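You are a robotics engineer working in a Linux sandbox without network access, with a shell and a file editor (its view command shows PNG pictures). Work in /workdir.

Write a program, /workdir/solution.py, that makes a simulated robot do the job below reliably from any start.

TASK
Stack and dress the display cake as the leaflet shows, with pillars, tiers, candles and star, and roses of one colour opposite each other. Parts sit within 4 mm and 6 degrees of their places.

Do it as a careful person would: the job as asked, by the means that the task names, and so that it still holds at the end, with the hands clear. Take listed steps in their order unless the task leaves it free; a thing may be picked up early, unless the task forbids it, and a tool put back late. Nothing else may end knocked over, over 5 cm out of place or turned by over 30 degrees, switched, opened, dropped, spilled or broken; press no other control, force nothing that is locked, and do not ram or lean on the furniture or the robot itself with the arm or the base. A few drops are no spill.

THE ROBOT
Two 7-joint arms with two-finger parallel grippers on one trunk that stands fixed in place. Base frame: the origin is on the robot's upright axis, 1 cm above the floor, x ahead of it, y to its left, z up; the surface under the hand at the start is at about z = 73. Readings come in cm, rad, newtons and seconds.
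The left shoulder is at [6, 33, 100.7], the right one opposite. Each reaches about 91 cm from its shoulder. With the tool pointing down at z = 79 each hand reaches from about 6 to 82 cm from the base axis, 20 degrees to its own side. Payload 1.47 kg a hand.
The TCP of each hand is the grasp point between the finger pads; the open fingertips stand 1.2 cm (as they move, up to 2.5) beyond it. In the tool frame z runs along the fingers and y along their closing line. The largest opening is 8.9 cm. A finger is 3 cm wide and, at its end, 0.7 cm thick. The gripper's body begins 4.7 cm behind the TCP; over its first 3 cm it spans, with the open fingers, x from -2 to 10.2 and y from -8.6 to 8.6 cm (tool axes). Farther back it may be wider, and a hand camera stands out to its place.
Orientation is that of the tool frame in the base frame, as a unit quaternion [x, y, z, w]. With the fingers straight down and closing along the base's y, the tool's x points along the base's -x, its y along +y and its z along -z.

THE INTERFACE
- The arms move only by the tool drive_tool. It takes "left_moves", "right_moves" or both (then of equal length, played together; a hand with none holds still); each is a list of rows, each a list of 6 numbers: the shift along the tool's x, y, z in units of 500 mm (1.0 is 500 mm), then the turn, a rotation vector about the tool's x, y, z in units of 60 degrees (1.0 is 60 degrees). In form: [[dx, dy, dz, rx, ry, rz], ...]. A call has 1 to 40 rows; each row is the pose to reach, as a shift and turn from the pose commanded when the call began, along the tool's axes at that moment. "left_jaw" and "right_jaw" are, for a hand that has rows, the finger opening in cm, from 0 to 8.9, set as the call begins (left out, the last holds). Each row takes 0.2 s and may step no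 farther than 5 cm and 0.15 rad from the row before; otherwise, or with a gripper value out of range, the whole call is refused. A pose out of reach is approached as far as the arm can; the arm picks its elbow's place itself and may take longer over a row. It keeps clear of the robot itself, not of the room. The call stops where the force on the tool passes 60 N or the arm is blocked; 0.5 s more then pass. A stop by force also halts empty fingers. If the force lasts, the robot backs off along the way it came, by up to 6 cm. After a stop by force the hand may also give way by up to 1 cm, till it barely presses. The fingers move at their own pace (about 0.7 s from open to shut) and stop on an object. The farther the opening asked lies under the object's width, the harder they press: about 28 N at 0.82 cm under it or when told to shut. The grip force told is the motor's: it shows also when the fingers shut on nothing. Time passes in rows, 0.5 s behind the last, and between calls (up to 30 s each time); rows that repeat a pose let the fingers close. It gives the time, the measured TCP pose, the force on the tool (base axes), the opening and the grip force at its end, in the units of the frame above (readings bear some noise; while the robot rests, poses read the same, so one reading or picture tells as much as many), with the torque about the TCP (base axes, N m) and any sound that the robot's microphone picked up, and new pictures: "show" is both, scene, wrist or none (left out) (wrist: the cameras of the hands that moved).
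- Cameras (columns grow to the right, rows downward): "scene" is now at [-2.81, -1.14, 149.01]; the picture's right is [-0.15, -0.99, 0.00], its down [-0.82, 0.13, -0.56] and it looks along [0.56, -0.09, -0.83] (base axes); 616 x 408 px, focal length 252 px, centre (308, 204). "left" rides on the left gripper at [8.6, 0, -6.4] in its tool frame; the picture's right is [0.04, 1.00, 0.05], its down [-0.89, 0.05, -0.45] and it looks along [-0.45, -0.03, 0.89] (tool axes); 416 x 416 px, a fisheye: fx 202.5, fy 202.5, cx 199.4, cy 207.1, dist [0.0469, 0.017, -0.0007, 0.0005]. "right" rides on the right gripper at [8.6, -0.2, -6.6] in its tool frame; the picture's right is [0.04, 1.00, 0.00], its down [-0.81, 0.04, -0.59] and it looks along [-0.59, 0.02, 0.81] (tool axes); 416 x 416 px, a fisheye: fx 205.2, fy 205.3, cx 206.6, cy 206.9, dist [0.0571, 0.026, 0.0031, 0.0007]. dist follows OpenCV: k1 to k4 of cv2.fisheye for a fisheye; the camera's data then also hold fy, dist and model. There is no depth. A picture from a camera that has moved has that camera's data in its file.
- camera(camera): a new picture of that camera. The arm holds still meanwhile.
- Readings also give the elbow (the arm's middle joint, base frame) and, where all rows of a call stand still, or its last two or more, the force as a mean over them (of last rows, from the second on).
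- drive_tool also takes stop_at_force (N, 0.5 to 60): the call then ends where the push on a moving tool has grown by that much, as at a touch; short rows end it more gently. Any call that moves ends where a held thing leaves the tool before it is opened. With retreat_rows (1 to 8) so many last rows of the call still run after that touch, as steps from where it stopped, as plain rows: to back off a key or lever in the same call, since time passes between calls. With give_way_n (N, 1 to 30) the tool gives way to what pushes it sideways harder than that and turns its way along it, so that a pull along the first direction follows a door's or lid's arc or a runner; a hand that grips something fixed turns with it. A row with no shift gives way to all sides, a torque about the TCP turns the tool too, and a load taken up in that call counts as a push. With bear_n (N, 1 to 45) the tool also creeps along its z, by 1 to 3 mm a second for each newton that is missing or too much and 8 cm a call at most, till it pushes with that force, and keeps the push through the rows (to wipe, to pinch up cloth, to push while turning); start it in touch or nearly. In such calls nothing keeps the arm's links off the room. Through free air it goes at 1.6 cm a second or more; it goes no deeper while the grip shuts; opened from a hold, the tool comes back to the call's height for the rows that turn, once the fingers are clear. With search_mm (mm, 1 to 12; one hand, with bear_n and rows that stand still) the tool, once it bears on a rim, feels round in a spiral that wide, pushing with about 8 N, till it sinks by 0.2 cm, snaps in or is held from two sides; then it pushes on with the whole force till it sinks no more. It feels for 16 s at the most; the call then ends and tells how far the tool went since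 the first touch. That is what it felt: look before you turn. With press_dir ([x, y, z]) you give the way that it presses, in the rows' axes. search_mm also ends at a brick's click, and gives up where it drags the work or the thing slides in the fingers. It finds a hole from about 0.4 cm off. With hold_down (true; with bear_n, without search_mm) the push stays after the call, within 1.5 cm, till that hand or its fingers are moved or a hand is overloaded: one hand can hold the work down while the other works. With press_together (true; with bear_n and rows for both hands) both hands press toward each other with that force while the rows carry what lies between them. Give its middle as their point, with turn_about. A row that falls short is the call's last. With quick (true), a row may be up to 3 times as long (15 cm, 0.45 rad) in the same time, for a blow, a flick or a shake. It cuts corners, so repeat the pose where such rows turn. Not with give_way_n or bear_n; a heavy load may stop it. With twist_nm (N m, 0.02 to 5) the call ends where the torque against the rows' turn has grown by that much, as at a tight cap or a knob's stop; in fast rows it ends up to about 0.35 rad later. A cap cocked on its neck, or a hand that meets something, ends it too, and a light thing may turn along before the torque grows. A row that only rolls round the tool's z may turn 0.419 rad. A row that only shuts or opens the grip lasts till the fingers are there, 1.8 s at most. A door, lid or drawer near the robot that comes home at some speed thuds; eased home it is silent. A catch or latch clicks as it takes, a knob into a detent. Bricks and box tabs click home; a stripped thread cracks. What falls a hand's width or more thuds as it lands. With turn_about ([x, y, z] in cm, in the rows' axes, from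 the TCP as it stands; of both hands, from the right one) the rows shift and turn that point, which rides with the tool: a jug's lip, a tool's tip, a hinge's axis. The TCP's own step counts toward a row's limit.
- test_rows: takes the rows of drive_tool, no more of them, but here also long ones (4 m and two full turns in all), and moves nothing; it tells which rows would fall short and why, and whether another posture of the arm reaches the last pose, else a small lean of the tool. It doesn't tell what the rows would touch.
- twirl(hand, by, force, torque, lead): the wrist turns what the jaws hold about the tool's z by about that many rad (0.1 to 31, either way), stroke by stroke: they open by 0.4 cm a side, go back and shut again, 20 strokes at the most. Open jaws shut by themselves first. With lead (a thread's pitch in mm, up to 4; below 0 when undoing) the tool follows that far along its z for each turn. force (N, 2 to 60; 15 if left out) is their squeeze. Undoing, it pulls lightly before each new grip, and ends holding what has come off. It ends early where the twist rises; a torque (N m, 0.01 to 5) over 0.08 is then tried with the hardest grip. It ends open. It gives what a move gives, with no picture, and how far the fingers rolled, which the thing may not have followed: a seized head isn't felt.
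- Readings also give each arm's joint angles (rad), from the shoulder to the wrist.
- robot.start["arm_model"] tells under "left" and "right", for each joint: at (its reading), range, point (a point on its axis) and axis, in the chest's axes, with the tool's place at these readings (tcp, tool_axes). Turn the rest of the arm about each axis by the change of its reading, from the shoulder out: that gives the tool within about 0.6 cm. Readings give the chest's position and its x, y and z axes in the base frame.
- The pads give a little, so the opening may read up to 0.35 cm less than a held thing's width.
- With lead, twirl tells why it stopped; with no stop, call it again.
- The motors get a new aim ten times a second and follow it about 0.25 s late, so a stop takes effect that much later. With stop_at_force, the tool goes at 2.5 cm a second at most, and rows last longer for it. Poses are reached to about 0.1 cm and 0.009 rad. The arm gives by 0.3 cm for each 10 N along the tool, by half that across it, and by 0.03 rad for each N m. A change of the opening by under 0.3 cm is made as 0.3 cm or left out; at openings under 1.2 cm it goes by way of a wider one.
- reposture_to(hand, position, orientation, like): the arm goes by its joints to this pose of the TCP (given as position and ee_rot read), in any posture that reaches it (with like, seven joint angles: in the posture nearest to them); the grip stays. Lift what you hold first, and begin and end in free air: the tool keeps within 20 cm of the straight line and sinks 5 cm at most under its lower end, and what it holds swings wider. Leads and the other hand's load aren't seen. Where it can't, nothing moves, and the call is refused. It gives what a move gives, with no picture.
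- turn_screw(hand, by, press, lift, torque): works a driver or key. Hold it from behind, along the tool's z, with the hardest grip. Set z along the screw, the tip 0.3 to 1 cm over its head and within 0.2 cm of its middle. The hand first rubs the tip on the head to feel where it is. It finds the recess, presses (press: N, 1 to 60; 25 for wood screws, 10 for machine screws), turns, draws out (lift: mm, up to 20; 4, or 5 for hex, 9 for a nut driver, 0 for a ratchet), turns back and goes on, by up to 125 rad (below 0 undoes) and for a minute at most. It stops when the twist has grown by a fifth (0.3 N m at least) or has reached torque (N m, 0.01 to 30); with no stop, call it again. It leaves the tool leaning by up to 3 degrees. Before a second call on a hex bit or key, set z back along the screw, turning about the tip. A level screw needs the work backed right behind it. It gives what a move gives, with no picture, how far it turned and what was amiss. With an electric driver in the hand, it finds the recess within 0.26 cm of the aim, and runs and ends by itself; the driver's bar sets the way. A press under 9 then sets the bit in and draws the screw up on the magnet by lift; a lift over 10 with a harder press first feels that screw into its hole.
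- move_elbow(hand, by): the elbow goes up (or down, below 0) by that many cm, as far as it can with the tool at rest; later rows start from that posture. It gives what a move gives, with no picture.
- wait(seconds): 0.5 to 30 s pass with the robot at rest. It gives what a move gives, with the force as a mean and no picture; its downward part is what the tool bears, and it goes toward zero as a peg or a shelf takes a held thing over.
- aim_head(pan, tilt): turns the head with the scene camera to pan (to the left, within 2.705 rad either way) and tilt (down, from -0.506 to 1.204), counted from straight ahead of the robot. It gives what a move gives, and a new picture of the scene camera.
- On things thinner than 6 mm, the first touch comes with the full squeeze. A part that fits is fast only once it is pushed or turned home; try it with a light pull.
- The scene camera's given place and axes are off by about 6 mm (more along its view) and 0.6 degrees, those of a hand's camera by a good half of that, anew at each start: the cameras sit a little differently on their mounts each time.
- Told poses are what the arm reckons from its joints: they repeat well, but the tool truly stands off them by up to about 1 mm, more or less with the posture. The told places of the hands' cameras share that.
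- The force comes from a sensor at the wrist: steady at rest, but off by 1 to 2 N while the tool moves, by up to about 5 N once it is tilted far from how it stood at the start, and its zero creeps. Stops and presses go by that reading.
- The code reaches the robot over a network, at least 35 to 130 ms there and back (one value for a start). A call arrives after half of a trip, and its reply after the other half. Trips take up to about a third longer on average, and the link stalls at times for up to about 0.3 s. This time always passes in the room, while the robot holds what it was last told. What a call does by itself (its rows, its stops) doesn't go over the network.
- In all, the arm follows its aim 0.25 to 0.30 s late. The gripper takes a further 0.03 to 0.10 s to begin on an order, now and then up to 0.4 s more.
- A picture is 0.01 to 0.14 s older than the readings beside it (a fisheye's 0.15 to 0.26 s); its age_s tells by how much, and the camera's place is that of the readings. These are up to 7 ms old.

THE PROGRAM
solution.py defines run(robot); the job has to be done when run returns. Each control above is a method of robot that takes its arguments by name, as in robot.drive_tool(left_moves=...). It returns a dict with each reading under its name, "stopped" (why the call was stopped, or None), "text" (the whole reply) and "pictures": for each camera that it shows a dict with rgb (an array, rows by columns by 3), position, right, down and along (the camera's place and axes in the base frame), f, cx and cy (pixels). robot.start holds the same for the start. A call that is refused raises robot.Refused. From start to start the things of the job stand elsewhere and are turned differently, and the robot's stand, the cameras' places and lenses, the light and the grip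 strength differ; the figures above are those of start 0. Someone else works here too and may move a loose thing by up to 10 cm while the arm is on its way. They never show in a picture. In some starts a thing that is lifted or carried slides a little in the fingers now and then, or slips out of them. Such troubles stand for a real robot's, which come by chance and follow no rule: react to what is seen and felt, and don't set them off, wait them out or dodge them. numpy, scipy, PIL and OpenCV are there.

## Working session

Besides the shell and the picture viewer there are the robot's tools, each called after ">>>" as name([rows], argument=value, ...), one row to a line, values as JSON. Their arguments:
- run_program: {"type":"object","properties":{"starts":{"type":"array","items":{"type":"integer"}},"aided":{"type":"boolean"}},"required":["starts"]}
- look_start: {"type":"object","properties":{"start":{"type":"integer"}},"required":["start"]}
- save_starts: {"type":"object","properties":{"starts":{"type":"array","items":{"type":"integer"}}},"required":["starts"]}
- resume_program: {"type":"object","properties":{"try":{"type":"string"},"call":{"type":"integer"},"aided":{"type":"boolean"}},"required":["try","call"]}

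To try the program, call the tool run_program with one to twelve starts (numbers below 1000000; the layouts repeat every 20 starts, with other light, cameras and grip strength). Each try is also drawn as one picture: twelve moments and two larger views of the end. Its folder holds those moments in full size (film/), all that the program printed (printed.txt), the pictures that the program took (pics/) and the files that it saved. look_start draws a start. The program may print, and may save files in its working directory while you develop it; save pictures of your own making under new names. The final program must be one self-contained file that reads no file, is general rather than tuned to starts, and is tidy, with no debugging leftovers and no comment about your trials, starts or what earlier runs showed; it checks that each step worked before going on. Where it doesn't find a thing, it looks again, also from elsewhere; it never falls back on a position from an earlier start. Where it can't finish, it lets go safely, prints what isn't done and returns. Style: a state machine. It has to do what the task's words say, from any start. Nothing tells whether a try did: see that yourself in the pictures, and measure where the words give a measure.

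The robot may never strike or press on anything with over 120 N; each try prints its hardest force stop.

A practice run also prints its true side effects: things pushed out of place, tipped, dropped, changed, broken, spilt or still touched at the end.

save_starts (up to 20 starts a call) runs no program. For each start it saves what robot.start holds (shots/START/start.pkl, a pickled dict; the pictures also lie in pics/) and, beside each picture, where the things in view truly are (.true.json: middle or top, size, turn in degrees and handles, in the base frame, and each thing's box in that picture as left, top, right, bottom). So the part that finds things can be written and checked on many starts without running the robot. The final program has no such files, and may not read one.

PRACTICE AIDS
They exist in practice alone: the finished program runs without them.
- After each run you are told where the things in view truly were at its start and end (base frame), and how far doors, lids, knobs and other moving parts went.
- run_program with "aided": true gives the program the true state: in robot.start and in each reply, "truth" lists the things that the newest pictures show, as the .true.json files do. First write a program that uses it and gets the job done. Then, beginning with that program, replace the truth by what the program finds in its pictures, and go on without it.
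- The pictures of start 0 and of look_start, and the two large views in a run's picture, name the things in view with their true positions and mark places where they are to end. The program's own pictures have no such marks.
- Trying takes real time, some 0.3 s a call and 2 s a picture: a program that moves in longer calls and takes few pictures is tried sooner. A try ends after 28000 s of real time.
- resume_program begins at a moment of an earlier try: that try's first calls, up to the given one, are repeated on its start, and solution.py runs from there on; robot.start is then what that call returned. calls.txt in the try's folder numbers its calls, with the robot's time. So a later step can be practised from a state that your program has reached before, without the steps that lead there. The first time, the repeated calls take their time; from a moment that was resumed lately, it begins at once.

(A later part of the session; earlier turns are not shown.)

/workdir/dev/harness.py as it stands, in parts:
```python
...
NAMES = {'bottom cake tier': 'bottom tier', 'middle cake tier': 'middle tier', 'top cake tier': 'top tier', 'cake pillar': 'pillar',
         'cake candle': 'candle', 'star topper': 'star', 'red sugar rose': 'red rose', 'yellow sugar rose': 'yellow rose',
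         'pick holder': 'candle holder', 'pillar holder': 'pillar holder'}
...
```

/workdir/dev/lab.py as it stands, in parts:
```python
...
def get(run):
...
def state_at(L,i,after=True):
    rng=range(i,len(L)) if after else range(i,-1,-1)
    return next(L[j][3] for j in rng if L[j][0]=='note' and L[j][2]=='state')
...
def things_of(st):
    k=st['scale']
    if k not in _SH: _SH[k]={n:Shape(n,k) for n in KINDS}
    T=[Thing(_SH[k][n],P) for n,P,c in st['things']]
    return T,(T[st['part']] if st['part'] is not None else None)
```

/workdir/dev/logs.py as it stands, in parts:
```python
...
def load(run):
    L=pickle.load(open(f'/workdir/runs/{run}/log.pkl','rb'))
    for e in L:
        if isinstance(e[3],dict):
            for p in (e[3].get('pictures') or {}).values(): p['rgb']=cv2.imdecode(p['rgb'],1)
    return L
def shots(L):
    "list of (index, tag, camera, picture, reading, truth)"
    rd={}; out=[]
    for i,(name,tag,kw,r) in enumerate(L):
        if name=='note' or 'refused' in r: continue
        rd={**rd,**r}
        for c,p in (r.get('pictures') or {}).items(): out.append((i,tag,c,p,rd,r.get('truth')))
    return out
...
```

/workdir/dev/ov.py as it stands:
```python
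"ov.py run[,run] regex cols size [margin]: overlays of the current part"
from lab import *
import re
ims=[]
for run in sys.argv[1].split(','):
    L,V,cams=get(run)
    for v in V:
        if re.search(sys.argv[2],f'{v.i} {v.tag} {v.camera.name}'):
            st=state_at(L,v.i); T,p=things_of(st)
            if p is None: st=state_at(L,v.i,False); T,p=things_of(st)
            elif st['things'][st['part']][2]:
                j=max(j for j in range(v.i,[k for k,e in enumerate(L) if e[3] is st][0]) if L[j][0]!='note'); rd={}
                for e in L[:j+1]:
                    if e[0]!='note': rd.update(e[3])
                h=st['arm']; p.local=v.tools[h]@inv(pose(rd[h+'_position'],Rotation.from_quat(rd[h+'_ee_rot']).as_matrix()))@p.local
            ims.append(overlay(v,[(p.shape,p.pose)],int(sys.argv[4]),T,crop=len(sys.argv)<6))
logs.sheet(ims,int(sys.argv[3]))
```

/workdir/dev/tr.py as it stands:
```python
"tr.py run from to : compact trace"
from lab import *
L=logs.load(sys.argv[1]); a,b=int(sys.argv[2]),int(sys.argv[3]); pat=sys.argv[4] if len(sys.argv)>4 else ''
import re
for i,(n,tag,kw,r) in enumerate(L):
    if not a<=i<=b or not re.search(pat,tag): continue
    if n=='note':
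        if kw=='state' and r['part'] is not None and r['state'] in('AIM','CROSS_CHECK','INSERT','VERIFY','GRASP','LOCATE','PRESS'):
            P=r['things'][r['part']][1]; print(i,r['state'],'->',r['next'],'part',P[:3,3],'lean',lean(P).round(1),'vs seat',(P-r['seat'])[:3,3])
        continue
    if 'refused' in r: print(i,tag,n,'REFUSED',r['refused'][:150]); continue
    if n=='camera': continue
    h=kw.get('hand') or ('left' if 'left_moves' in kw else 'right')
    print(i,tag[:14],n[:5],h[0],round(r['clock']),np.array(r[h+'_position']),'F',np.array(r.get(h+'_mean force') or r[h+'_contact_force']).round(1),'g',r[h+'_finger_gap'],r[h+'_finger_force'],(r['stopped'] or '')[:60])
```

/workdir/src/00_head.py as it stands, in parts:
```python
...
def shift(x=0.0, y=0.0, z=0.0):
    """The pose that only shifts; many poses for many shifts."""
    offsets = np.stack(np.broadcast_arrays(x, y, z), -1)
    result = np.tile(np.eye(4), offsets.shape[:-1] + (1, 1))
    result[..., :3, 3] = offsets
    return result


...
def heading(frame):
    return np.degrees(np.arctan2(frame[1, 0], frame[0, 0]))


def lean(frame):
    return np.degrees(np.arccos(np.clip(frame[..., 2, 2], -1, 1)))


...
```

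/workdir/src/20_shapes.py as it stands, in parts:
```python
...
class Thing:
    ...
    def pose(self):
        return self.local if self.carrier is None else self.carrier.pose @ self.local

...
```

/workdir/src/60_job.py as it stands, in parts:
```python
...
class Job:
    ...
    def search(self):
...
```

```bash
cd /workdir; for s in 1 2 3 4 5 7; do echo "== $s"; cat runs/011_start$s/printed.txt | cut -c1-200 | head -12; done; ls runs/011_start1; cd dev; python tr.py 011_start5 0 9999 'middle' | head -50
```

```text
== 1
miss middle tier -0.05
miss middle tier -0.04
miss middle tier -0.23
insert: the middle tier does not go in
Not done: middle tier, top tier, candle, candle, candle, candle, star
== 2
miss red rose -0.12
miss red rose -0.05
miss red rose -0.18
insert: the red rose does not go in
Not done: red rose, yellow rose, red rose, pillar, pillar, pillar, pillar, middle tier, top tier, candle, candle, candle, candle, star
== 3
locate: no clear way for the left hand
locate: no clear way for the left hand
locate: no clear way for the left hand
locate: no clear way for the left hand
locate: no clear way for the left hand
locate: no clear way for the left hand
Not done: red rose, yellow rose, red rose, pillar, pillar, pillar, pillar, middle tier, top tier, candle, candle, candle, candle, star
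== 4
aim: the middle tier is no longer where it was
aim: the middle tier is no longer where it was
aim: the middle tier is no longer where it was
aim: the middle tier is no longer where it was
aim: the middle tier is no longer where it was
aim: the middle tier is no longer where it was
Not done: top tier, candle, candle, candle, candle, star
== 5
carry: the right arm was stopped: stopped (right hand): the force on the tool passed its limit at 64 N (the readings are from after the stop); the commanded pose is now the measured one
miss middle tier 0.01
miss middle tier 0.19
miss middle tier 0.1
insert: the middle tier does not go in
Not done: middle tier, top tier, candle, candle, candle, candle, star
== 7
grasp: the red rose is no longer where it was
LOST red rose [28.3, -8.1, 75.9] 180
miss pillar -0.03
miss pillar -0.08
miss pillar -0.05
insert: the pillar does not go in
Not done: pillar, pillar, pillar, pillar, middle tier, top tier, candle, candle, candle, candle, star
calls.txt
film
film.png
log.pkl
pics
printed.txt
solution.py
363 locate middle  repos l 473 [ 30.03  36.03 107.72] F [0.2 0.8 0.3] g 2.64 0.1 
364 locate middle  drive r 474 [ 30.07 -30.   107.69] F [-0.4  0.8 -0.1] g 2.75 0.1 
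365 locate middle  repos r 480 [44.97 17.76 90.08] F [-0.2  1.2  0.1] g 2.75 0.1 
366 locate middle  drive r 481 [44.99 17.74 90.05] F [-0.3  0.9  0. ] g 2.75 0.1 
368 LOCATE -> GRASP part [44.98 17.75 74.43] lean 0.0 vs seat [-16.91  22.97 -11.13]
369 grasp middle t drive r 482 [44.99 17.74 90.06] F [-0.3  0.6  0.2] g 2.75 0.1 
370 grasp middle t drive r 486 [45.   17.7  83.03] F [-0.1  1.1  0.1] g 2.75 0.0 
371 grasp middle t drive r 487 [45.01 17.71 83.06] F [-0.4  1.   0.1] g 2.75 0.0 
373 grasp middle t drive r 488 [45.   17.71 83.06] F [-0.3  1.1  0. ] g 2.75 0.0 
374 grasp middle t drive r 489 [45.   17.72 83.05] F [-0.3  1.3  0. ] g 0.87 27.3 
375 grasp middle t drive r 490 [45.   17.72 83.04] F [-0.3  1.3 -0. ] g 0.8 27.9 
377 grasp middle t drive r 492 [45.   17.73 85.51] F [-0.3  0.8 -0.9] g 0.8 27.7 
378 GRASP -> CARRY part [44.95 17.8  76.89] lean 0.0 vs seat [-16.93  23.02  -8.67]
379 carry middle t repos r 493 [45.05 17.76 97.44] F [-0.6  0.6 -1. ] g 0.8 28.1 
380 carry middle t repos r 494 [61.94 -5.26 96.75] F [-0.9  1.2 -0.6] g 0.8 28.1 
382 aim middle tie drive r 496 [61.97 -5.3  96.71] F [-0.3  0.8 -0.9] g 0.8 28.1 
384 AIM -> INSERT part [62.19 -5.28 88.04] lean 2.1 vs seat [ 0.45 -0.11  2.49]
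385 insert middle  drive r 497 [61.81 -5.29 96.73] F [-0.4  0.9 -0.9] g 0.8 27.5 
386 insert middle  drive r 499 [61.86 -5.3  95.51] F [-0.5  0.8 -1. ] g 0.8 27.4 
387 insert middle  drive r 501 [61.86 -5.3  95.19] F [-0.2  1.  -1.1] g 0.8 28.2 stopped in row 10 (right hand): the force on the tool change
388 insert middle  drive r 503 [61.84 -5.3  96.83] F [-0.6  0.7 -1.2] g 0.8 27.8 
389 INSERT -> AIM part [61.78 -5.17 88.16] lean 0.2 vs seat [0.04 0.01 2.61]
390 aim middle tie drive r 504 [61.84 -5.3  96.81] F [-0.5  1.  -1.1] g 0.8 27.9 
392 AIM -> INSERT part [61.91 -5.2  88.22] lean 1.2 vs seat [ 0.12 -0.04  2.67]
393 insert middle  drive r 505 [61.85 -5.27 96.69] F [-0.4  0.8 -0.7] g 0.8 27.4 
394 insert middle  drive r 507 [61.88 -5.27 95.46] F [-0.4  0.8 -1. ] g 0.8 27.9 
395 insert middle  drive r 509 [61.92 -5.24 95.29] F [-0.1  0.9 -0.3] g 0.8 28.2 stopped in row 8 (right hand): the force on the tool changed
396 insert middle  drive r 510 [61.89 -5.24 96.69] F [-0.5  0.6 -1.1] g 0.8 28.6 
397 INSERT -> AIM part [61.75 -5.12 88.1 ] lean 0.2 vs seat [-0.04  0.04  2.55]
398 aim middle tie drive r 511 [61.89 -5.24 96.68] F [-0.5  0.8 -1. ] g 0.8 27.5 
400 AIM -> INSERT part [61.68 -5.12 88.07] lean 0.9 vs seat [-0.07  0.08  2.52]
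401 insert middle  drive r 513 [61.87 -5.22 96.77] F [-0.4  1.  -1.1] g 0.8 27.9 
402 insert middle  drive r 514 [61.87 -5.2  95.44] F [-0.5  0.7 -0.8] g 0.8 28.4 
403 insert middle  drive r 517 [61.84 -5.17 95.22] F [-0.5  0.5 -0.1] g 0.8 28.3 stopped in row 9 (right hand): the force on the tool changed
404 insert middle  drive r 518 [61.86 -5.27 96.71] F [-0.7  0.5 -1.1] g 0.8 27.6 
405 INSERT -> GIVE_UP part [61.72 -5.24 88.1 ] lean 0.2 vs seat [-0.03 -0.04  2.55]
```

```bash
cd /workdir/dev; cat logs.py | head -40; python ov.py 011_start5,011_start1,011_start4 'aim middle' 4 380 full; cat > tt.py <<'E'
"tt.py run regex : estimate vs truth for the current part at each picture"
from lab import *
import re
for run in sys.argv[1].split(','):
    L,V,cams=get(run); print('==',run)
    for v in V:
        if re.search(sys.argv[2],f'{v.i} {v.tag}'):
            st=state_at(L,v.i); T,p=things_of(st)
            if p is None: continue
            c=(p.pose@shift(z=p.shape.height/2))[:3,3]
            ts=[t for t in v.truth if NAMES.get(t['name'])==p.shape.name]
            cake=[t for t in v.truth if t['name']=='bottom cake tier']
            if ts:
                t=min(ts,key=lambda t:norm(np.array(t['centre'])-c))
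                print(v.i,v.tag,st['arm'][0],'est',c,'lean',lean(p.pose).round(1),'yaw',heading(p.pose).round(1),'| true',t['centre'],t['tilt'],t['yaw'],'| cake est',T[0].pose[:2,3],heading(T[0].pose).round(1),cake and (cake[0]['centre'][:2],cake[0]['yaw']))
E
python tt.py 011_start5,011_start1,011_start4 'aim middle|verify middle'
```

```text
import pickle, cv2, numpy as np, glob, re, sys
def load(run):
    L=pickle.load(open(f'/workdir/runs/{run}/log.pkl','rb'))
    for e in L:
        if isinstance(e[3],dict):
            for p in (e[3].get('pictures') or {}).values(): p['rgb']=cv2.imdecode(p['rgb'],1)
    return L
def shots(L):
    "list of (index, tag, camera, picture, reading, truth)"
    rd={}; out=[]
    for i,(name,tag,kw,r) in enumerate(L):
        if name=='note' or 'refused' in r: continue
        rd={**rd,**r}
        for c,p in (r.get('pictures') or {}).items(): out.append((i,tag,c,p,rd,r.get('truth')))
    return out
def sheet(ims,cols,out='/workdir/pics/m.png'):
    H=max(i.shape[0] for i in ims);W=max(i.shape[1] for i in ims)
    ims=[cv2.copyMakeBorder(i,0,H-i.shape[0],0,W-i.shape[1],0) for i in ims]
    while len(ims)%cols: ims.append(ims[0]*0)
    cv2.imwrite(out,np.vstack([np.hstack(ims[i:i+cols]) for i in range(0,len(ims),cols)]))
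if __name__=='__main__':
    ims=[]
    for run in sys.argv[1].split(','):
      for i,tag,c,p,rd,tr in shots(load(run)):
        if re.search(sys.argv[2],f'{i} {tag} {c}'):
            im=p['rgb'][...,::-1]
            im=im[::-1,::-1] if c!='scene' else im[:,100:516]
            if len(sys.argv)>5:
                x0,y0,x1,y1=map(int,sys.argv[5].split(',')); im=im[y0:y1,x0:x1]
            sc=float(sys.argv[4]); im=cv2.resize(im,None,fx=sc,fy=sc,interpolation=cv2.INTER_CUBIC if sc>=1 else cv2.INTER_AREA); cv2.putText(im,f'{i} {tag} {c[0]}',(3,14),0,0.45,(0,255,0),1); ims.append(im)
    sheet(ims,int(sys.argv[3]))
== 011_start5
383 aim middle tier r est [62.05 -5.23 92.16] lean 2.1 yaw 20.1 | true [62.0, -5.3, 92.2] 0 -73.0 | cake est [61.75 -5.17] 16.8 ([62.0, -5.1], -72.0)
391 aim middle tier r est [61.83 -5.2  92.34] lean 1.2 yaw 14.8 | true [61.7, -5.2, 92.3] 2 -77.0 | cake est [61.79 -5.16] 16.8 ([62.0, -5.1], -72.0)
399 aim middle tier r est [61.73 -5.16 92.2 ] lean 0.9 yaw 12.3 | true [61.6, -5.2, 92.2] 3 -75.0 | cake est [61.75 -5.2 ] 16.7 ([62.0, -5.1], -72.0)
== 011_start1
384 aim middle tier l est [57.99 -5.24 92.79] lean 0.3 yaw 1.0 | true [58.0, -5.3, 92.9] 0 -90.0 | cake est [57.98 -5.35] 0.5 ([58.2, -5.3], -91.0)
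392 aim middle tier l est [58.01 -5.3  92.78] lean 0.1 yaw 0.7 | true [58.0, -5.4, 92.9] 1 -90.0 | cake est [57.97 -5.36] 0.6 ([58.2, -5.3], -91.0)
400 aim middle tier l est [58.   -5.42 92.75] lean 1.0 yaw 0.5 | true [58.0, -5.5, 92.9] 1 -90.0 | cake est [57.96 -5.35] 0.5 ([58.2, -5.3], -91.0)
== 011_start4
375 aim middle tier l est [53.22 -3.55 90.85] lean 1.6 yaw 4.3 | true [53.1, -3.6, 90.8] 0 -89.0 | cake est [53.15 -3.51] 0.9 ([53.3, -3.4], 93.0)
387 verify middle tier l est [53.15 -3.51 88.29] lean 0.0 yaw 0.9 | true [52.9, -4.6, 88.3] 0 -89.0 | cake est [53.15 -3.51] 0.9 ([53.3, -3.4], 93.0)
```

View /workdir/dev/pics/m.png

```text
The path /workdir/dev/pics/m.png does not exist. Please provide a valid path.
```

View /workdir/pics/m.png

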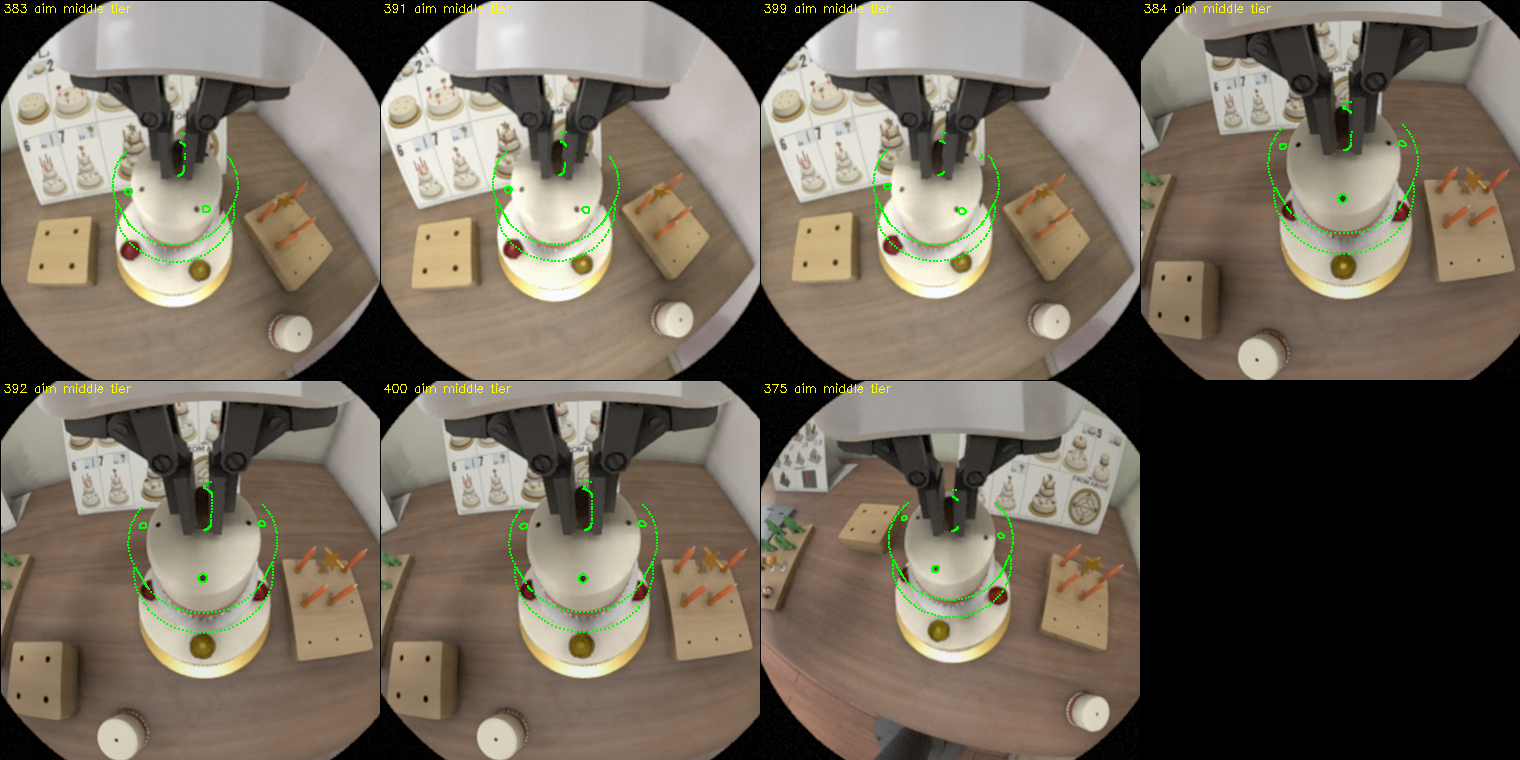

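```bash
cd /workdir/dev; python ov.py 011_start5,011_start1 'locate middle|grasp middle' 3 400 full; python - <<'E'
from lab import *
for r in ['011_start5','011_start1','011_start4']:
    L,V,c=get(r); st=state_at(L,len(L)-1,False); print(r,st['scale'],st['level'])
    for t in L[0][3]['truth']:
        if 'tier' in t['name']: print('  ',{k:t[k] for k in t if k not in('box',)})
E
diff <(sed -n '/^KINDS/,/^}/p' ../runs/011_start5/solution.py) <(sed -n '/^KINDS/,/^}/p' ../src/20_shapes.py)
```

```text
011_start5 0.959213760198805 74.42578540715893
   {'name': 'bottom cake tier', 'centre': [61.1, -4.8, 78.0], 'size': [20.2, 20.2, 7.1], 'yaw': -75.0, 'tilt': 0, 'foot_top_z': [74.4, 81.5]}
   {'name': 'middle cake tier', 'centre': [45.0, 17.8, 78.5], 'size': [11.9, 11.9, 8.3], 'yaw': -66.0, 'tilt': 0, 'foot_top_z': [74.4, 82.7]}
   {'name': 'top cake tier', 'centre': [42.6, -19.4, 76.6], 'size': [5.4, 5.4, 4.4], 'yaw': -110.0, 'tilt': 0, 'foot_top_z': [74.4, 78.8]}
011_start1 0.9642008980854162 74.9187124418275
   {'name': 'bottom cake tier', 'centre': [58.2, -5.3, 78.5], 'size': [20.2, 20.2, 7.1], 'yaw': -91.0, 'tilt': 0, 'foot_top_z': [74.9, 82.1]}
   {'name': 'middle cake tier', 'centre': [59.1, 18.0, 79.1], 'size': [11.9, 11.9, 8.3], 'yaw': -69.0, 'tilt': 0, 'foot_top_z': [74.9, 83.2]}
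   {'name': 'top cake tier', 'centre': [39.8, 5.0, 77.2], 'size': [5.4, 5.4, 4.4], 'yaw': -47.0, 'tilt': 0, 'foot_top_z': [74.9, 79.4]}
011_start4 0.9568792765935011 73.07211857125179
   {'name': 'bottom cake tier', 'centre': [53.3, -3.4, 76.6], 'size': [20.1, 20.1, 7.1], 'yaw': 93.0, 'tilt': 0, 'foot_top_z': [73.1, 80.2]}
   {'name': 'middle cake tier', 'centre': [46.7, 16.4, 77.2], 'size': [11.9, 11.9, 8.2], 'yaw': -94.0, 'tilt': 0, 'foot_top_z': [73.1, 81.3]}
   {'name': 'top cake tier', 'centre': [40.8, -29.9, 75.3], 'size': [5.4, 5.4, 4.4], 'yaw': 97.0, 'tilt': 0, 'foot_top_z': [73.1, 77.5]}
```

View /workdir/pics/m.png

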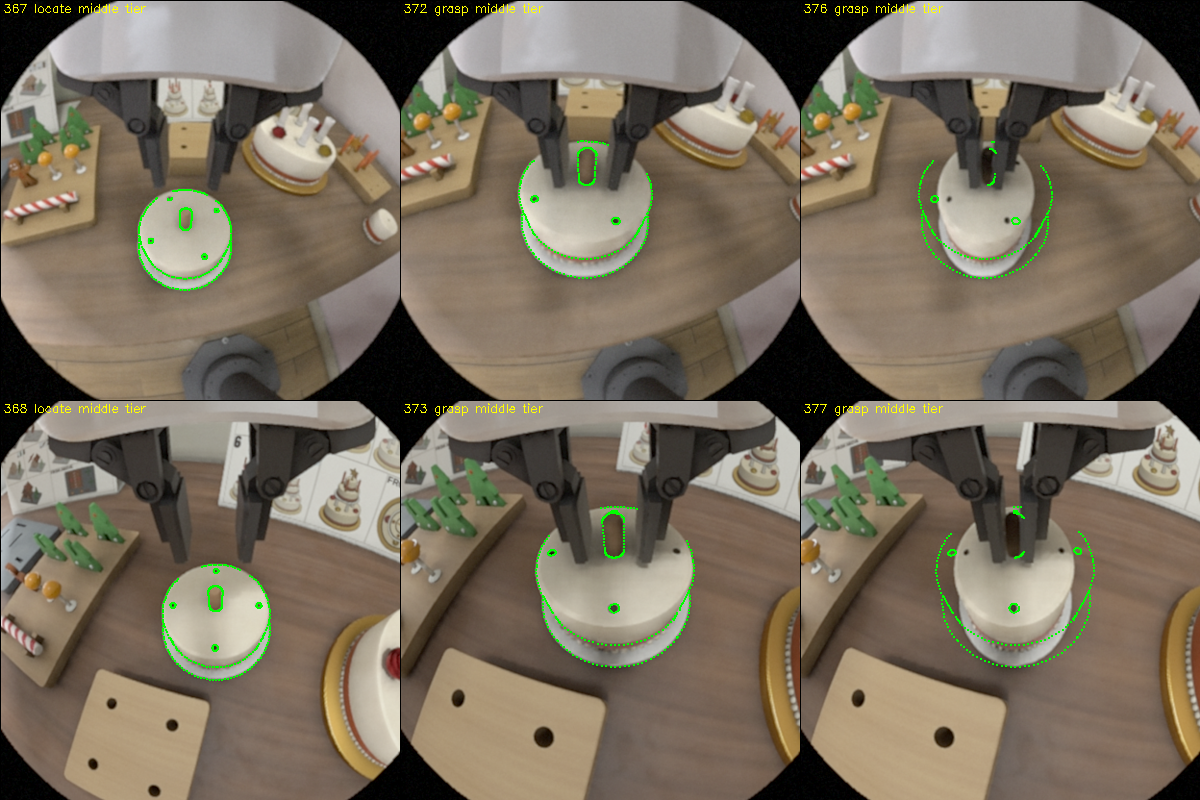

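```bash
cd /workdir/dev; python - <<'E'
from lab import *
import os
for r in sorted(os.listdir('../runs')):
    if not os.path.exists(f'../runs/{r}/log.pkl') or r[:3] in('007','008','009'): continue
    try: L=logs.load(r)
    except Exception as e: print(r,'x'); continue
    last=None
    for i,tag,c,p,rd,tr in logs.shots(L):
        for t in tr or []:
            if t['name'] in('middle cake tier','top cake tier') and t['name'][:3] in str(tag):
                h='left' if rd['left_finger_force']>rd['right_finger_force'] else 'right'
                k=(t['name'],t['size'],round(rd[h+'_finger_force']/2))
                if k!=last: print(r,i,tag,t['size'],t['centre'],'gap',rd[h+'_finger_gap'],rd[h+'_finger_force'])
                last=k
E
python tr.py 011_start4 366 390 'middle' | cut -c1-130; ls ../runs | head -14
```

```text
003_start0 x
366 grasp middle t drive l 483 [46.67 16.33 81.67] F [ 0.  -0.2 -0.6] g 0.84 28.1 
367 grasp middle t drive l 484 [46.67 16.33 81.66] F [ 0.1 -0.1 -0.6] g 0.81 28.0 
369 grasp middle t drive l 486 [46.66 16.32 84.11] F [-0.1  0.1 -2.4] g 0.81 27.7 
370 GRASP -> CARRY part [46.71 16.34 75.51] lean 0.0 vs seat [-6.51 19.88 -8.66]
371 carry middle t repos l 487 [46.64 16.3  96.08] F [ 0.1 -0.4 -2.5] g 0.81 27.9 
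372 carry middle t repos l 490 [53.23 -3.49 95.39] F [ 0.   0.2 -2.8] g 0.81 27.4 
374 aim middle tie drive l 491 [53.1  -3.6  95.28] F [-0.   0.2 -2.8] g 0.81 27.9 
376 AIM -> INSERT part [53.32 -3.49 86.74] lean 1.6 vs seat [0.16 0.01 2.57]
377 insert middle  drive l 493 [53.16 -3.5  95.27] F [ 0.2 -0.1 -2.6] g 0.81 27.8 
378 insert middle  drive l 495 [53.16 -3.5  94.01] F [ 0.1 -0.1 -2.5] g 0.81 27.9 
379 insert middle  drive l 498 [53.12 -3.52 93.11] F [ 0.3  0.1 -2.6] g 0.81 28.1 
380 insert middle  drive l 500 [53.16 -3.54 92.99] F [ 0.1  0.1 -1. ] g 0.81 27.8 
381 insert middle  drive l 502 [53.14 -3.56 92.87] F [-0.9 -0.4  2. ] g 0.81 27.9 
382 INSERT -> RELEASE part [53.17 -3.59 84.33] lean 0.2 vs seat [ 0.02 -0.08  0.16]
383 release middle drive l 504 [53.17 -3.57 92.92] F [ 0.4 -0.6 -0. ] g 2.17 0.7 
384 release middle drive l 507 [53.3  -3.44 99.92] F [ 0.2  0.4 -0.1] g 2.17 0.1 
386 verify middle  drive l 508 [53.31 -3.44 99.91] F [ 0.2  0.3 -0.1] g 2.17 0.1 
388 VERIFY -> CHOOSE part [53.15 -3.51 84.17] lean 0.0 vs seat [-0.  0.  0.]
002_start1
003_start0
004_start0
005_start0
006_start0
007_start0
007_start18
008_start1
008_start10
008_start11
008_start12
008_start2
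008_start3
008_start4Traceback (most recent call last):
  File "<stdin>", line 8, in <module>
  File "/workdir/dev/logs.py", line 11, in shots
    for i,(name,tag,kw,r) in enumerate(L):
          ^^^^^^^^^^^^^^^
ValueError: too many values to unpack (expected 4)
```

```bash
cd /workdir/dev; python - <<'E'
from lab import *
for r in ['011_start5','011_start4']:
    L=logs.load(r); last=None
    for i,tag,c,p,rd,tr in logs.shots(L):
        for t in tr or []:
            if t['name'] in('middle cake tier','top cake tier') and t['name'][:3] in str(tag):
                h='left' if rd['left_finger_force']>rd['right_finger_force'] else 'right'
                k=(t['name'],t['size'],round(rd[h+'_finger_force']/2))
                if k!=last: print(r,i,tag,t['size'],t['centre'],'gap',rd[h+'_finger_gap'],rd[h+'_finger_force'])
                last=k
    for i,(n,tag,kw,rr) in enumerate(L):
        if n=='drive_tool' and 'grasp' in tag and any('jaw' in k for k in kw):
            h='left' if 'left_jaw' in kw else 'right'; print(' ',tag[6:],round(kw[h+'_jaw'],2),rr[h+'_finger_gap'],rr[h+'_finger_force'],end=';')
    print()
E
for r in 004_start0 005_start0 006_start0; do echo == $r; grep -n -i -E 'mid|top' ../runs/$r/printed.txt | cut -c1-170 | head -14; done
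```

```text
011_start5 367 locate middle tier [11.9, 11.9, 8.3] [45.0, 17.8, 78.5] gap 2.64 0.2
011_start5 376 grasp middle tier [11.9, 11.9, 8.3] [45.0, 17.7, 78.5] gap 0.8 27.9
  yellow rose 2.09 2.64 16.6;  red rose 2.09 2.64 18.4;  red rose 2.09 2.6 18.4;  yellow rose 2.09 2.6 19.1;  pillar 0.78 1.6 19.5;  pillar 0.78 1.63 19.9;  pillar 0.78 1.6 18.5;  pillar 0.78 1.63 21.2;  middle tier 0.0 0.87 27.3;
011_start4 359 locate middle tier [11.9, 11.9, 8.2] [46.7, 16.4, 77.2] gap 3.63 0.1
011_start4 368 grasp middle tier [11.9, 11.9, 8.2] [46.7, 16.4, 77.2] gap 0.81 28.0
011_start4 387 verify middle tier [11.9, 11.9, 8.2] [52.9, -4.6, 88.3] gap 3.63 0.1
011_start4 394 locate top tier [5.4, 5.4, 4.4] [40.8, -29.9, 75.3] gap 6.91 0.1
011_start4 403 grasp top tier [5.4, 5.4, 4.4] [40.8, -29.9, 75.3] gap 5.12 3.0
011_start4 417 aim top tier [5.4, 5.4, 4.4] [53.0, -3.5, 96.2] gap 5.12 2.9
011_start4 423 aim top tier [5.4, 5.4, 4.4] [53.0, -3.5, 96.2] gap 5.12 3.5
011_start4 429 aim top tier [5.4, 5.4, 4.4] [53.0, -3.5, 96.2] gap 5.12 2.9
011_start4 435 aim top tier [5.4, 5.4, 4.4] [53.0, -3.5, 96.2] gap 5.12 3.1
  yellow rose 2.08 2.64 16.3;  red rose 2.08 2.6 16.6;  red rose 2.08 2.57 18.7;  yellow rose 2.08 2.57 18.3;  pillar 0.77 1.64 19.1;  pillar 0.77 1.61 21.2;  pillar 0.77 1.64 21.5;  pillar 0.77 1.61 17.7;  middle tier 0.0 0.84 28.1;  top tier 5.01 5.21 5.2;
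== 004_start0
76:[{'name': 'red sugar rose', 'centre': [39.9, -7.0, 100.4], 'size': [2.9, 2.9, 3.9], 'yaw': -140.0, 'tilt': 0, 'foot_top_z': [98.5, 102.4]}]
78:right [ 41.6 -10.3  77.4] -> [41.58, -10.31, 77.61] [0.089, 0.996, -0.001, 0.0] stopped in row 13 (right hand): the force on the tool changed by as much as was asked; 
91:[{'name': 'top cake tier', 'centre': [37.8, -2.3, 89.4], 'size': [5.9, 5.9, 4.8], 'yaw': 31.0, 'tilt': 0, 'foot_top_z': [86.9, 91.8]}]
93:right [37.7 -2.3 77.4] -> [37.66, -2.28, 77.73] [0.089, 0.996, -0.001, 0.001] stopped in row 15 (right hand): the force on the tool changed by as much as was asked; th
106:[{'name': 'cake candle', 'centre': [40.0, -7.0, 98.9], 'size': [1.4, 1.4, 8.8], 'yaw': -62.0, 'tilt': 0, 'foot_top_z': [94.5, 103.4]}]
108:right [ 56.6 -20.9  82.1] -> [56.64, -20.78, 82.39] [0.086, 0.996, -0.001, -0.001] stopped in row 13 (right hand): the force on the tool changed by as much as was ask
121:[{'name': 'star topper', 'centre': [39.9, -7.1, 98.7], 'size': [4.8, 1.3, 8.3], 'yaw': 0.0, 'tilt': 5, 'foot_top_z': [94.4, 103.1]}]
123:right [ 63.7 -25.   81.8] -> [63.68, -24.98, 84.19] [0.866, 0.499, -0.001, 0.0] stopped in row 12 (right hand): the force on the tool changed by as much as was asked;
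== 005_start0
16:HELD {'name': 'red sugar rose', 'centre': [58.5, -11.4, 84.4], 'size': [2.9, 2.9, 3.9], 'yaw': -147.0, 'tilt': 4, 'foot_top_z': [82.4, 86.5]} [-0.09  0.08 -2.96] dz 0.
19:right [ 58.65 -11.21  83.5 ] -> [58.72, -11.17, 84.83] [0.087, 0.996, -0.002, 0.003] stopped in row 13 (right hand): the force on the tool changed by as much as was as
23:right [ 58.64 -11.26  83.5 ] -> [58.67, -11.17, 84.38] [0.087, 0.996, 0.002, 0.003] stopped in row 13 (right hand): the force on the tool changed by as much as was ask
27:DONE {'name': 'red sugar rose', 'centre': [59.8, -12.4, 82.0], 'size': [2.9, 2.9, 3.9], 'yaw': -72.0, 'tilt': 80, 'foot_top_z': [79.9, 84.2]} [ 58.59 -11.5   80.8 ]
40:HELD {'name': 'yellow sugar rose', 'centre': [45.2, -34.3, 74.1], 'size': [2.9, 2.9, 3.9], 'yaw': -168.0, 'tilt': 62, 'foot_top_z': [71.6, 76.6]} [ -4.21 -26.3  -13.69
47:DONE {'name': 'yellow sugar rose', 'centre': [45.2, -34.3, 74.1], 'size': [2.9, 2.9, 3.9], 'yaw': -168.0, 'tilt': 62, 'foot_top_z': [71.6, 76.6]} [49.39 -8.1  80.8 ]
68:HELD {'name': 'cake pillar', 'centre': [59.9, -6.8, 87.0], 'size': [2.0, 2.0, 9.2], 'yaw': -95.0, 'tilt': 1, 'foot_top_z': [82.4, 91.6]} [-0.01 -0.02 -3.82] dz 0.08
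71:left [59.9  -6.49 85.5 ] -> [59.88, -6.62, 85.73] [0.0, 1.0, -0.003, 0.001] stopped in row 19 (left hand): the force on the tool changed by as much as was asked; the c
75:DONE {'name': 'cake pillar', 'centre': [59.9, -6.8, 81.7], 'size': [2.0, 2.0, 9.2], 'yaw': -97.0, 'tilt': 0, 'foot_top_z': [77.2, 86.3]} [59.9  -6.79 80.8 ]
88:HELD {'name': 'cake pillar', 'centre': [57.3, -1.1, 86.8], 'size': [2.0, 2.0, 9.2], 'yaw': -154.0, 'tilt': 1, 'foot_top_z': [82.2, 91.4]} [-0.01  0.06 -3.94] dz -0.04
91:left [57.27 -1.36 85.5 ] -> [57.25, -1.34, 88.99] [-0.002, 1.0, 0.004, -0.001] stopped in row 7 (left hand): the force on the tool changed by as much as was asked; the
95:left [57.27 -1.31 85.5 ] -> [57.26, -1.18, 85.68] [0.002, 1.0, 0.0, 0.002] stopped in row 19 (left hand): the force on the tool changed by as much as was asked; the co
99:DONE {'name': 'cake pillar', 'centre': [57.3, -1.1, 81.7], 'size': [2.0, 2.0, 9.2], 'yaw': -156.0, 'tilt': 0, 'foot_top_z': [77.2, 86.3]} [57.27 -1.06 80.8 ]
112:HELD {'name': 'cake pillar', 'centre': [51.4, -3.7, 87.0], 'size': [2.0, 2.0, 9.2], 'yaw': 89.0, 'tilt': 0, 'foot_top_z': [82.4, 91.6]} [-0.04  0.01 -3.89] dz 0.01
== 006_start0
6:SQ top 6.3 6.29 0.1 []
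7:SQ top 5.95 5.98 0.1 []
8:SQ top 5.6 5.71 3.0 []
9:SQ top 6.5 6.53 0.1 []
10:SQ top 5.8 5.85 0.4 []
11:SQ top 5.45 5.68 4.7 []
12:SQ top 5.1 5.44 10.2 []
13:SQ top 4.7 5.24 16.6 []
14:SQ top 4.2 5.13 23.6 []
15:SQ top 6.5 6.53 0.1 []
16:SQ top 5.95 5.92 0.2 []
17:SQ top 5.6 5.71 3.1 []
18:SQ top 5.3 5.58 6.2 []
26:SQ top45 6.3 6.32 0.1 []
```

```bash
cd /workdir; grep -n -i -E 'mid|dowel' runs/004_start0/printed.txt runs/005_start0/printed.txt runs/006_start0/printed.txt | cut -c1-230 | head -30; grep -n -i -B2 -A22 'middle' runs/006_start0/solution.py | cut -c1-160 | head -70
```

```text
runs/005_start0/printed.txt:141:##### middle
runs/005_start0/printed.txt:157:HELD {'name': 'middle cake tier', 'centre': [55.7, -5.2, 92.5], 'size': [13.1, 13.1, 9.1], 'yaw': -155.0, 'tilt': 0, 'foot_top_z': [87.9, 97.1]} [-0.03  0.   -4.78] dz 0.02
runs/005_start0/printed.txt:161:TRY middle 0.3 depth 0.23 [0.0, -0.2, -1.2] [ 0.01 -0.04 -0.23]
runs/005_start0/printed.txt:165:TRY middle 0.25 depth 0.29 [0.1, -0.1, -1.0] [ 0.02 -0.11 -0.29]
runs/005_start0/printed.txt:169:TRY middle 0.2 depth 0.27 [-0.2, -0.3, -1.2] [ 0.01 -0.02 -0.27]
runs/005_start0/printed.txt:173:TRY middle 0.15 depth 0.27 [0.1, -0.4, -1.6] [-0.03 -0.09 -0.27]
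runs/005_start0/printed.txt:177:TRY middle 0.1 depth 0.19 [0.0, -0.2, -3.1] [ 0.09 -0.05 -0.19]
runs/005_start0/printed.txt:181:TRY middle 0.05 depth 0.23 [0.2, -0.1, -1.4] [ 0.06  0.02 -0.23]
runs/005_start0/printed.txt:185:TRY middle 0 depth 0.19 [0.1, 0.2, -1.8] [ 0.03 -0.02 -0.19]
runs/005_start0/printed.txt:188:DONE {'name': 'middle cake tier', 'centre': [55.7, -5.3, 89.8], 'size': [13.1, 13.1, 9.1], 'yaw': -155.0, 'tilt': 0, 'foot_top_z': [85.3, 94.3]} [55.72 -5.24 86.4 ]
runs/006_start0/printed.txt:63:SQ dowel 1.6 1.56 0.1 []
runs/006_start0/printed.txt:64:SQ dowel 1.25 1.22 0.0 []
runs/006_start0/printed.txt:65:SQ dowel 0.9 1.12 8.2 []
runs/006_start0/printed.txt:66:SQ dowel 0.5 0.99 14.2 []
runs/006_start0/printed.txt:67:SQ dowel 0 0.92 25.8 []
```

```bash
cd /workdir/dev; python tt.py 011_start2 'aim red' | cut -c1-175; python tt.py 011_start7 'aim pillar' | cut -c1-175; python tr.py 011_start5 0 360 '' | grep -B7 -A3 'passed its limit\|on the tool pass' | cut -c1-120;  python ov.py 011_start2,011_start7 'aim (red rose left|pillar)|1[0-9][0-9] aim red' 4 380
```

```text
== 011_start2
128 aim red rose r est [57.83  3.37 84.76] lean 6.2 yaw -0.6 | true [57.7, 3.4, 84.8] 0 122.0 | cake est [57.12 -2.89] -5.5 ([57.2, -2.9], -95.0)
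136 aim red rose r est [57.62  3.37 84.85] lean 0.9 yaw -0.5 | true [57.6, 3.4, 84.9] 7 122.0 | cake est [57.14 -2.91] -5.6 ([57.2, -2.9], -95.0)
144 aim red rose r est [57.79  3.4  84.71] lean 1.2 yaw -0.5 | true [57.7, 3.4, 84.8] 6 122.0 | cake est [57.14 -2.87] -5.6 ([57.2, -2.9], -95.0)
== 011_start7
273 aim pillar l est [54.47  1.31 88.02] lean 3.0 yaw 65.0 | true [54.3, 1.3, 87.9] 0 -164.0 | cake est [50.4  -1.11] -15.4 ([50.4, -1.1], -105.0)
281 aim pillar l est [54.3   1.07 87.94] lean 0.2 yaw 64.8 | true [54.1, 1.1, 87.9] 3 -164.0 | cake est [50.39 -1.11] -15.4 ([50.4, -1.1], -105.0)
289 aim pillar l est [54.24  1.13 87.97] lean 0.6 yaw 64.9 | true [54.0, 1.2, 87.9] 4 -164.0 | cake est [50.39 -1.14] -15.3 ([50.4, -1.1], -105.0)
193 grasp yellow r drive r 275 [ 83.03 -34.33  78.38] F [0.  0.6 0. ] g 2.6 19.1 
194 grasp yellow r drive r 276 [ 83.03 -34.33  78.38] F [0.  0.6 0.1] g 2.6 18.6 
196 grasp yellow r drive r 278 [ 83.04 -34.29  81.65] F [ 0.2  0.6 -0.1] g 2.6 18.4 
197 GRASP -> CARRY part [ 83.84 -34.11  77.7 ] lean 0.1 vs seat [ 28.93 -27.69  -2.1 ]
198 carry yellow r repos r 280 [ 83.09 -34.32  89.55] F [ 0.   0.6 -0.1] g 2.6 18.3 
199 carry yellow rose reposture_to REFUSED it found no way there; nothing moved
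200 carry yellow r drive r 284 [54.04 -6.57 89.59] F [0.  0.7 0. ] g 2.6 18.8 
201 carry yellow r repos r 288 [52.19 -5.32 84.1 ] F [-2.5 -1.1  5.3] g 2.6 16.2 stopped (right hand): the force on the 
204 carry yellow r repos r 289 [54.57 -7.23 87.1 ] F [-0.1  0.5 -0.3] g 2.6 16.3 
206 aim yellow ros drive r 290 [54.56 -7.21 87.07] F [-0.2  0.7 -0.1] g 2.6 16.3 
208 AIM -> INSERT part [55.07 -6.69 83.39] lean 6.6 vs seat [-0.83  0.36  3.59]
```

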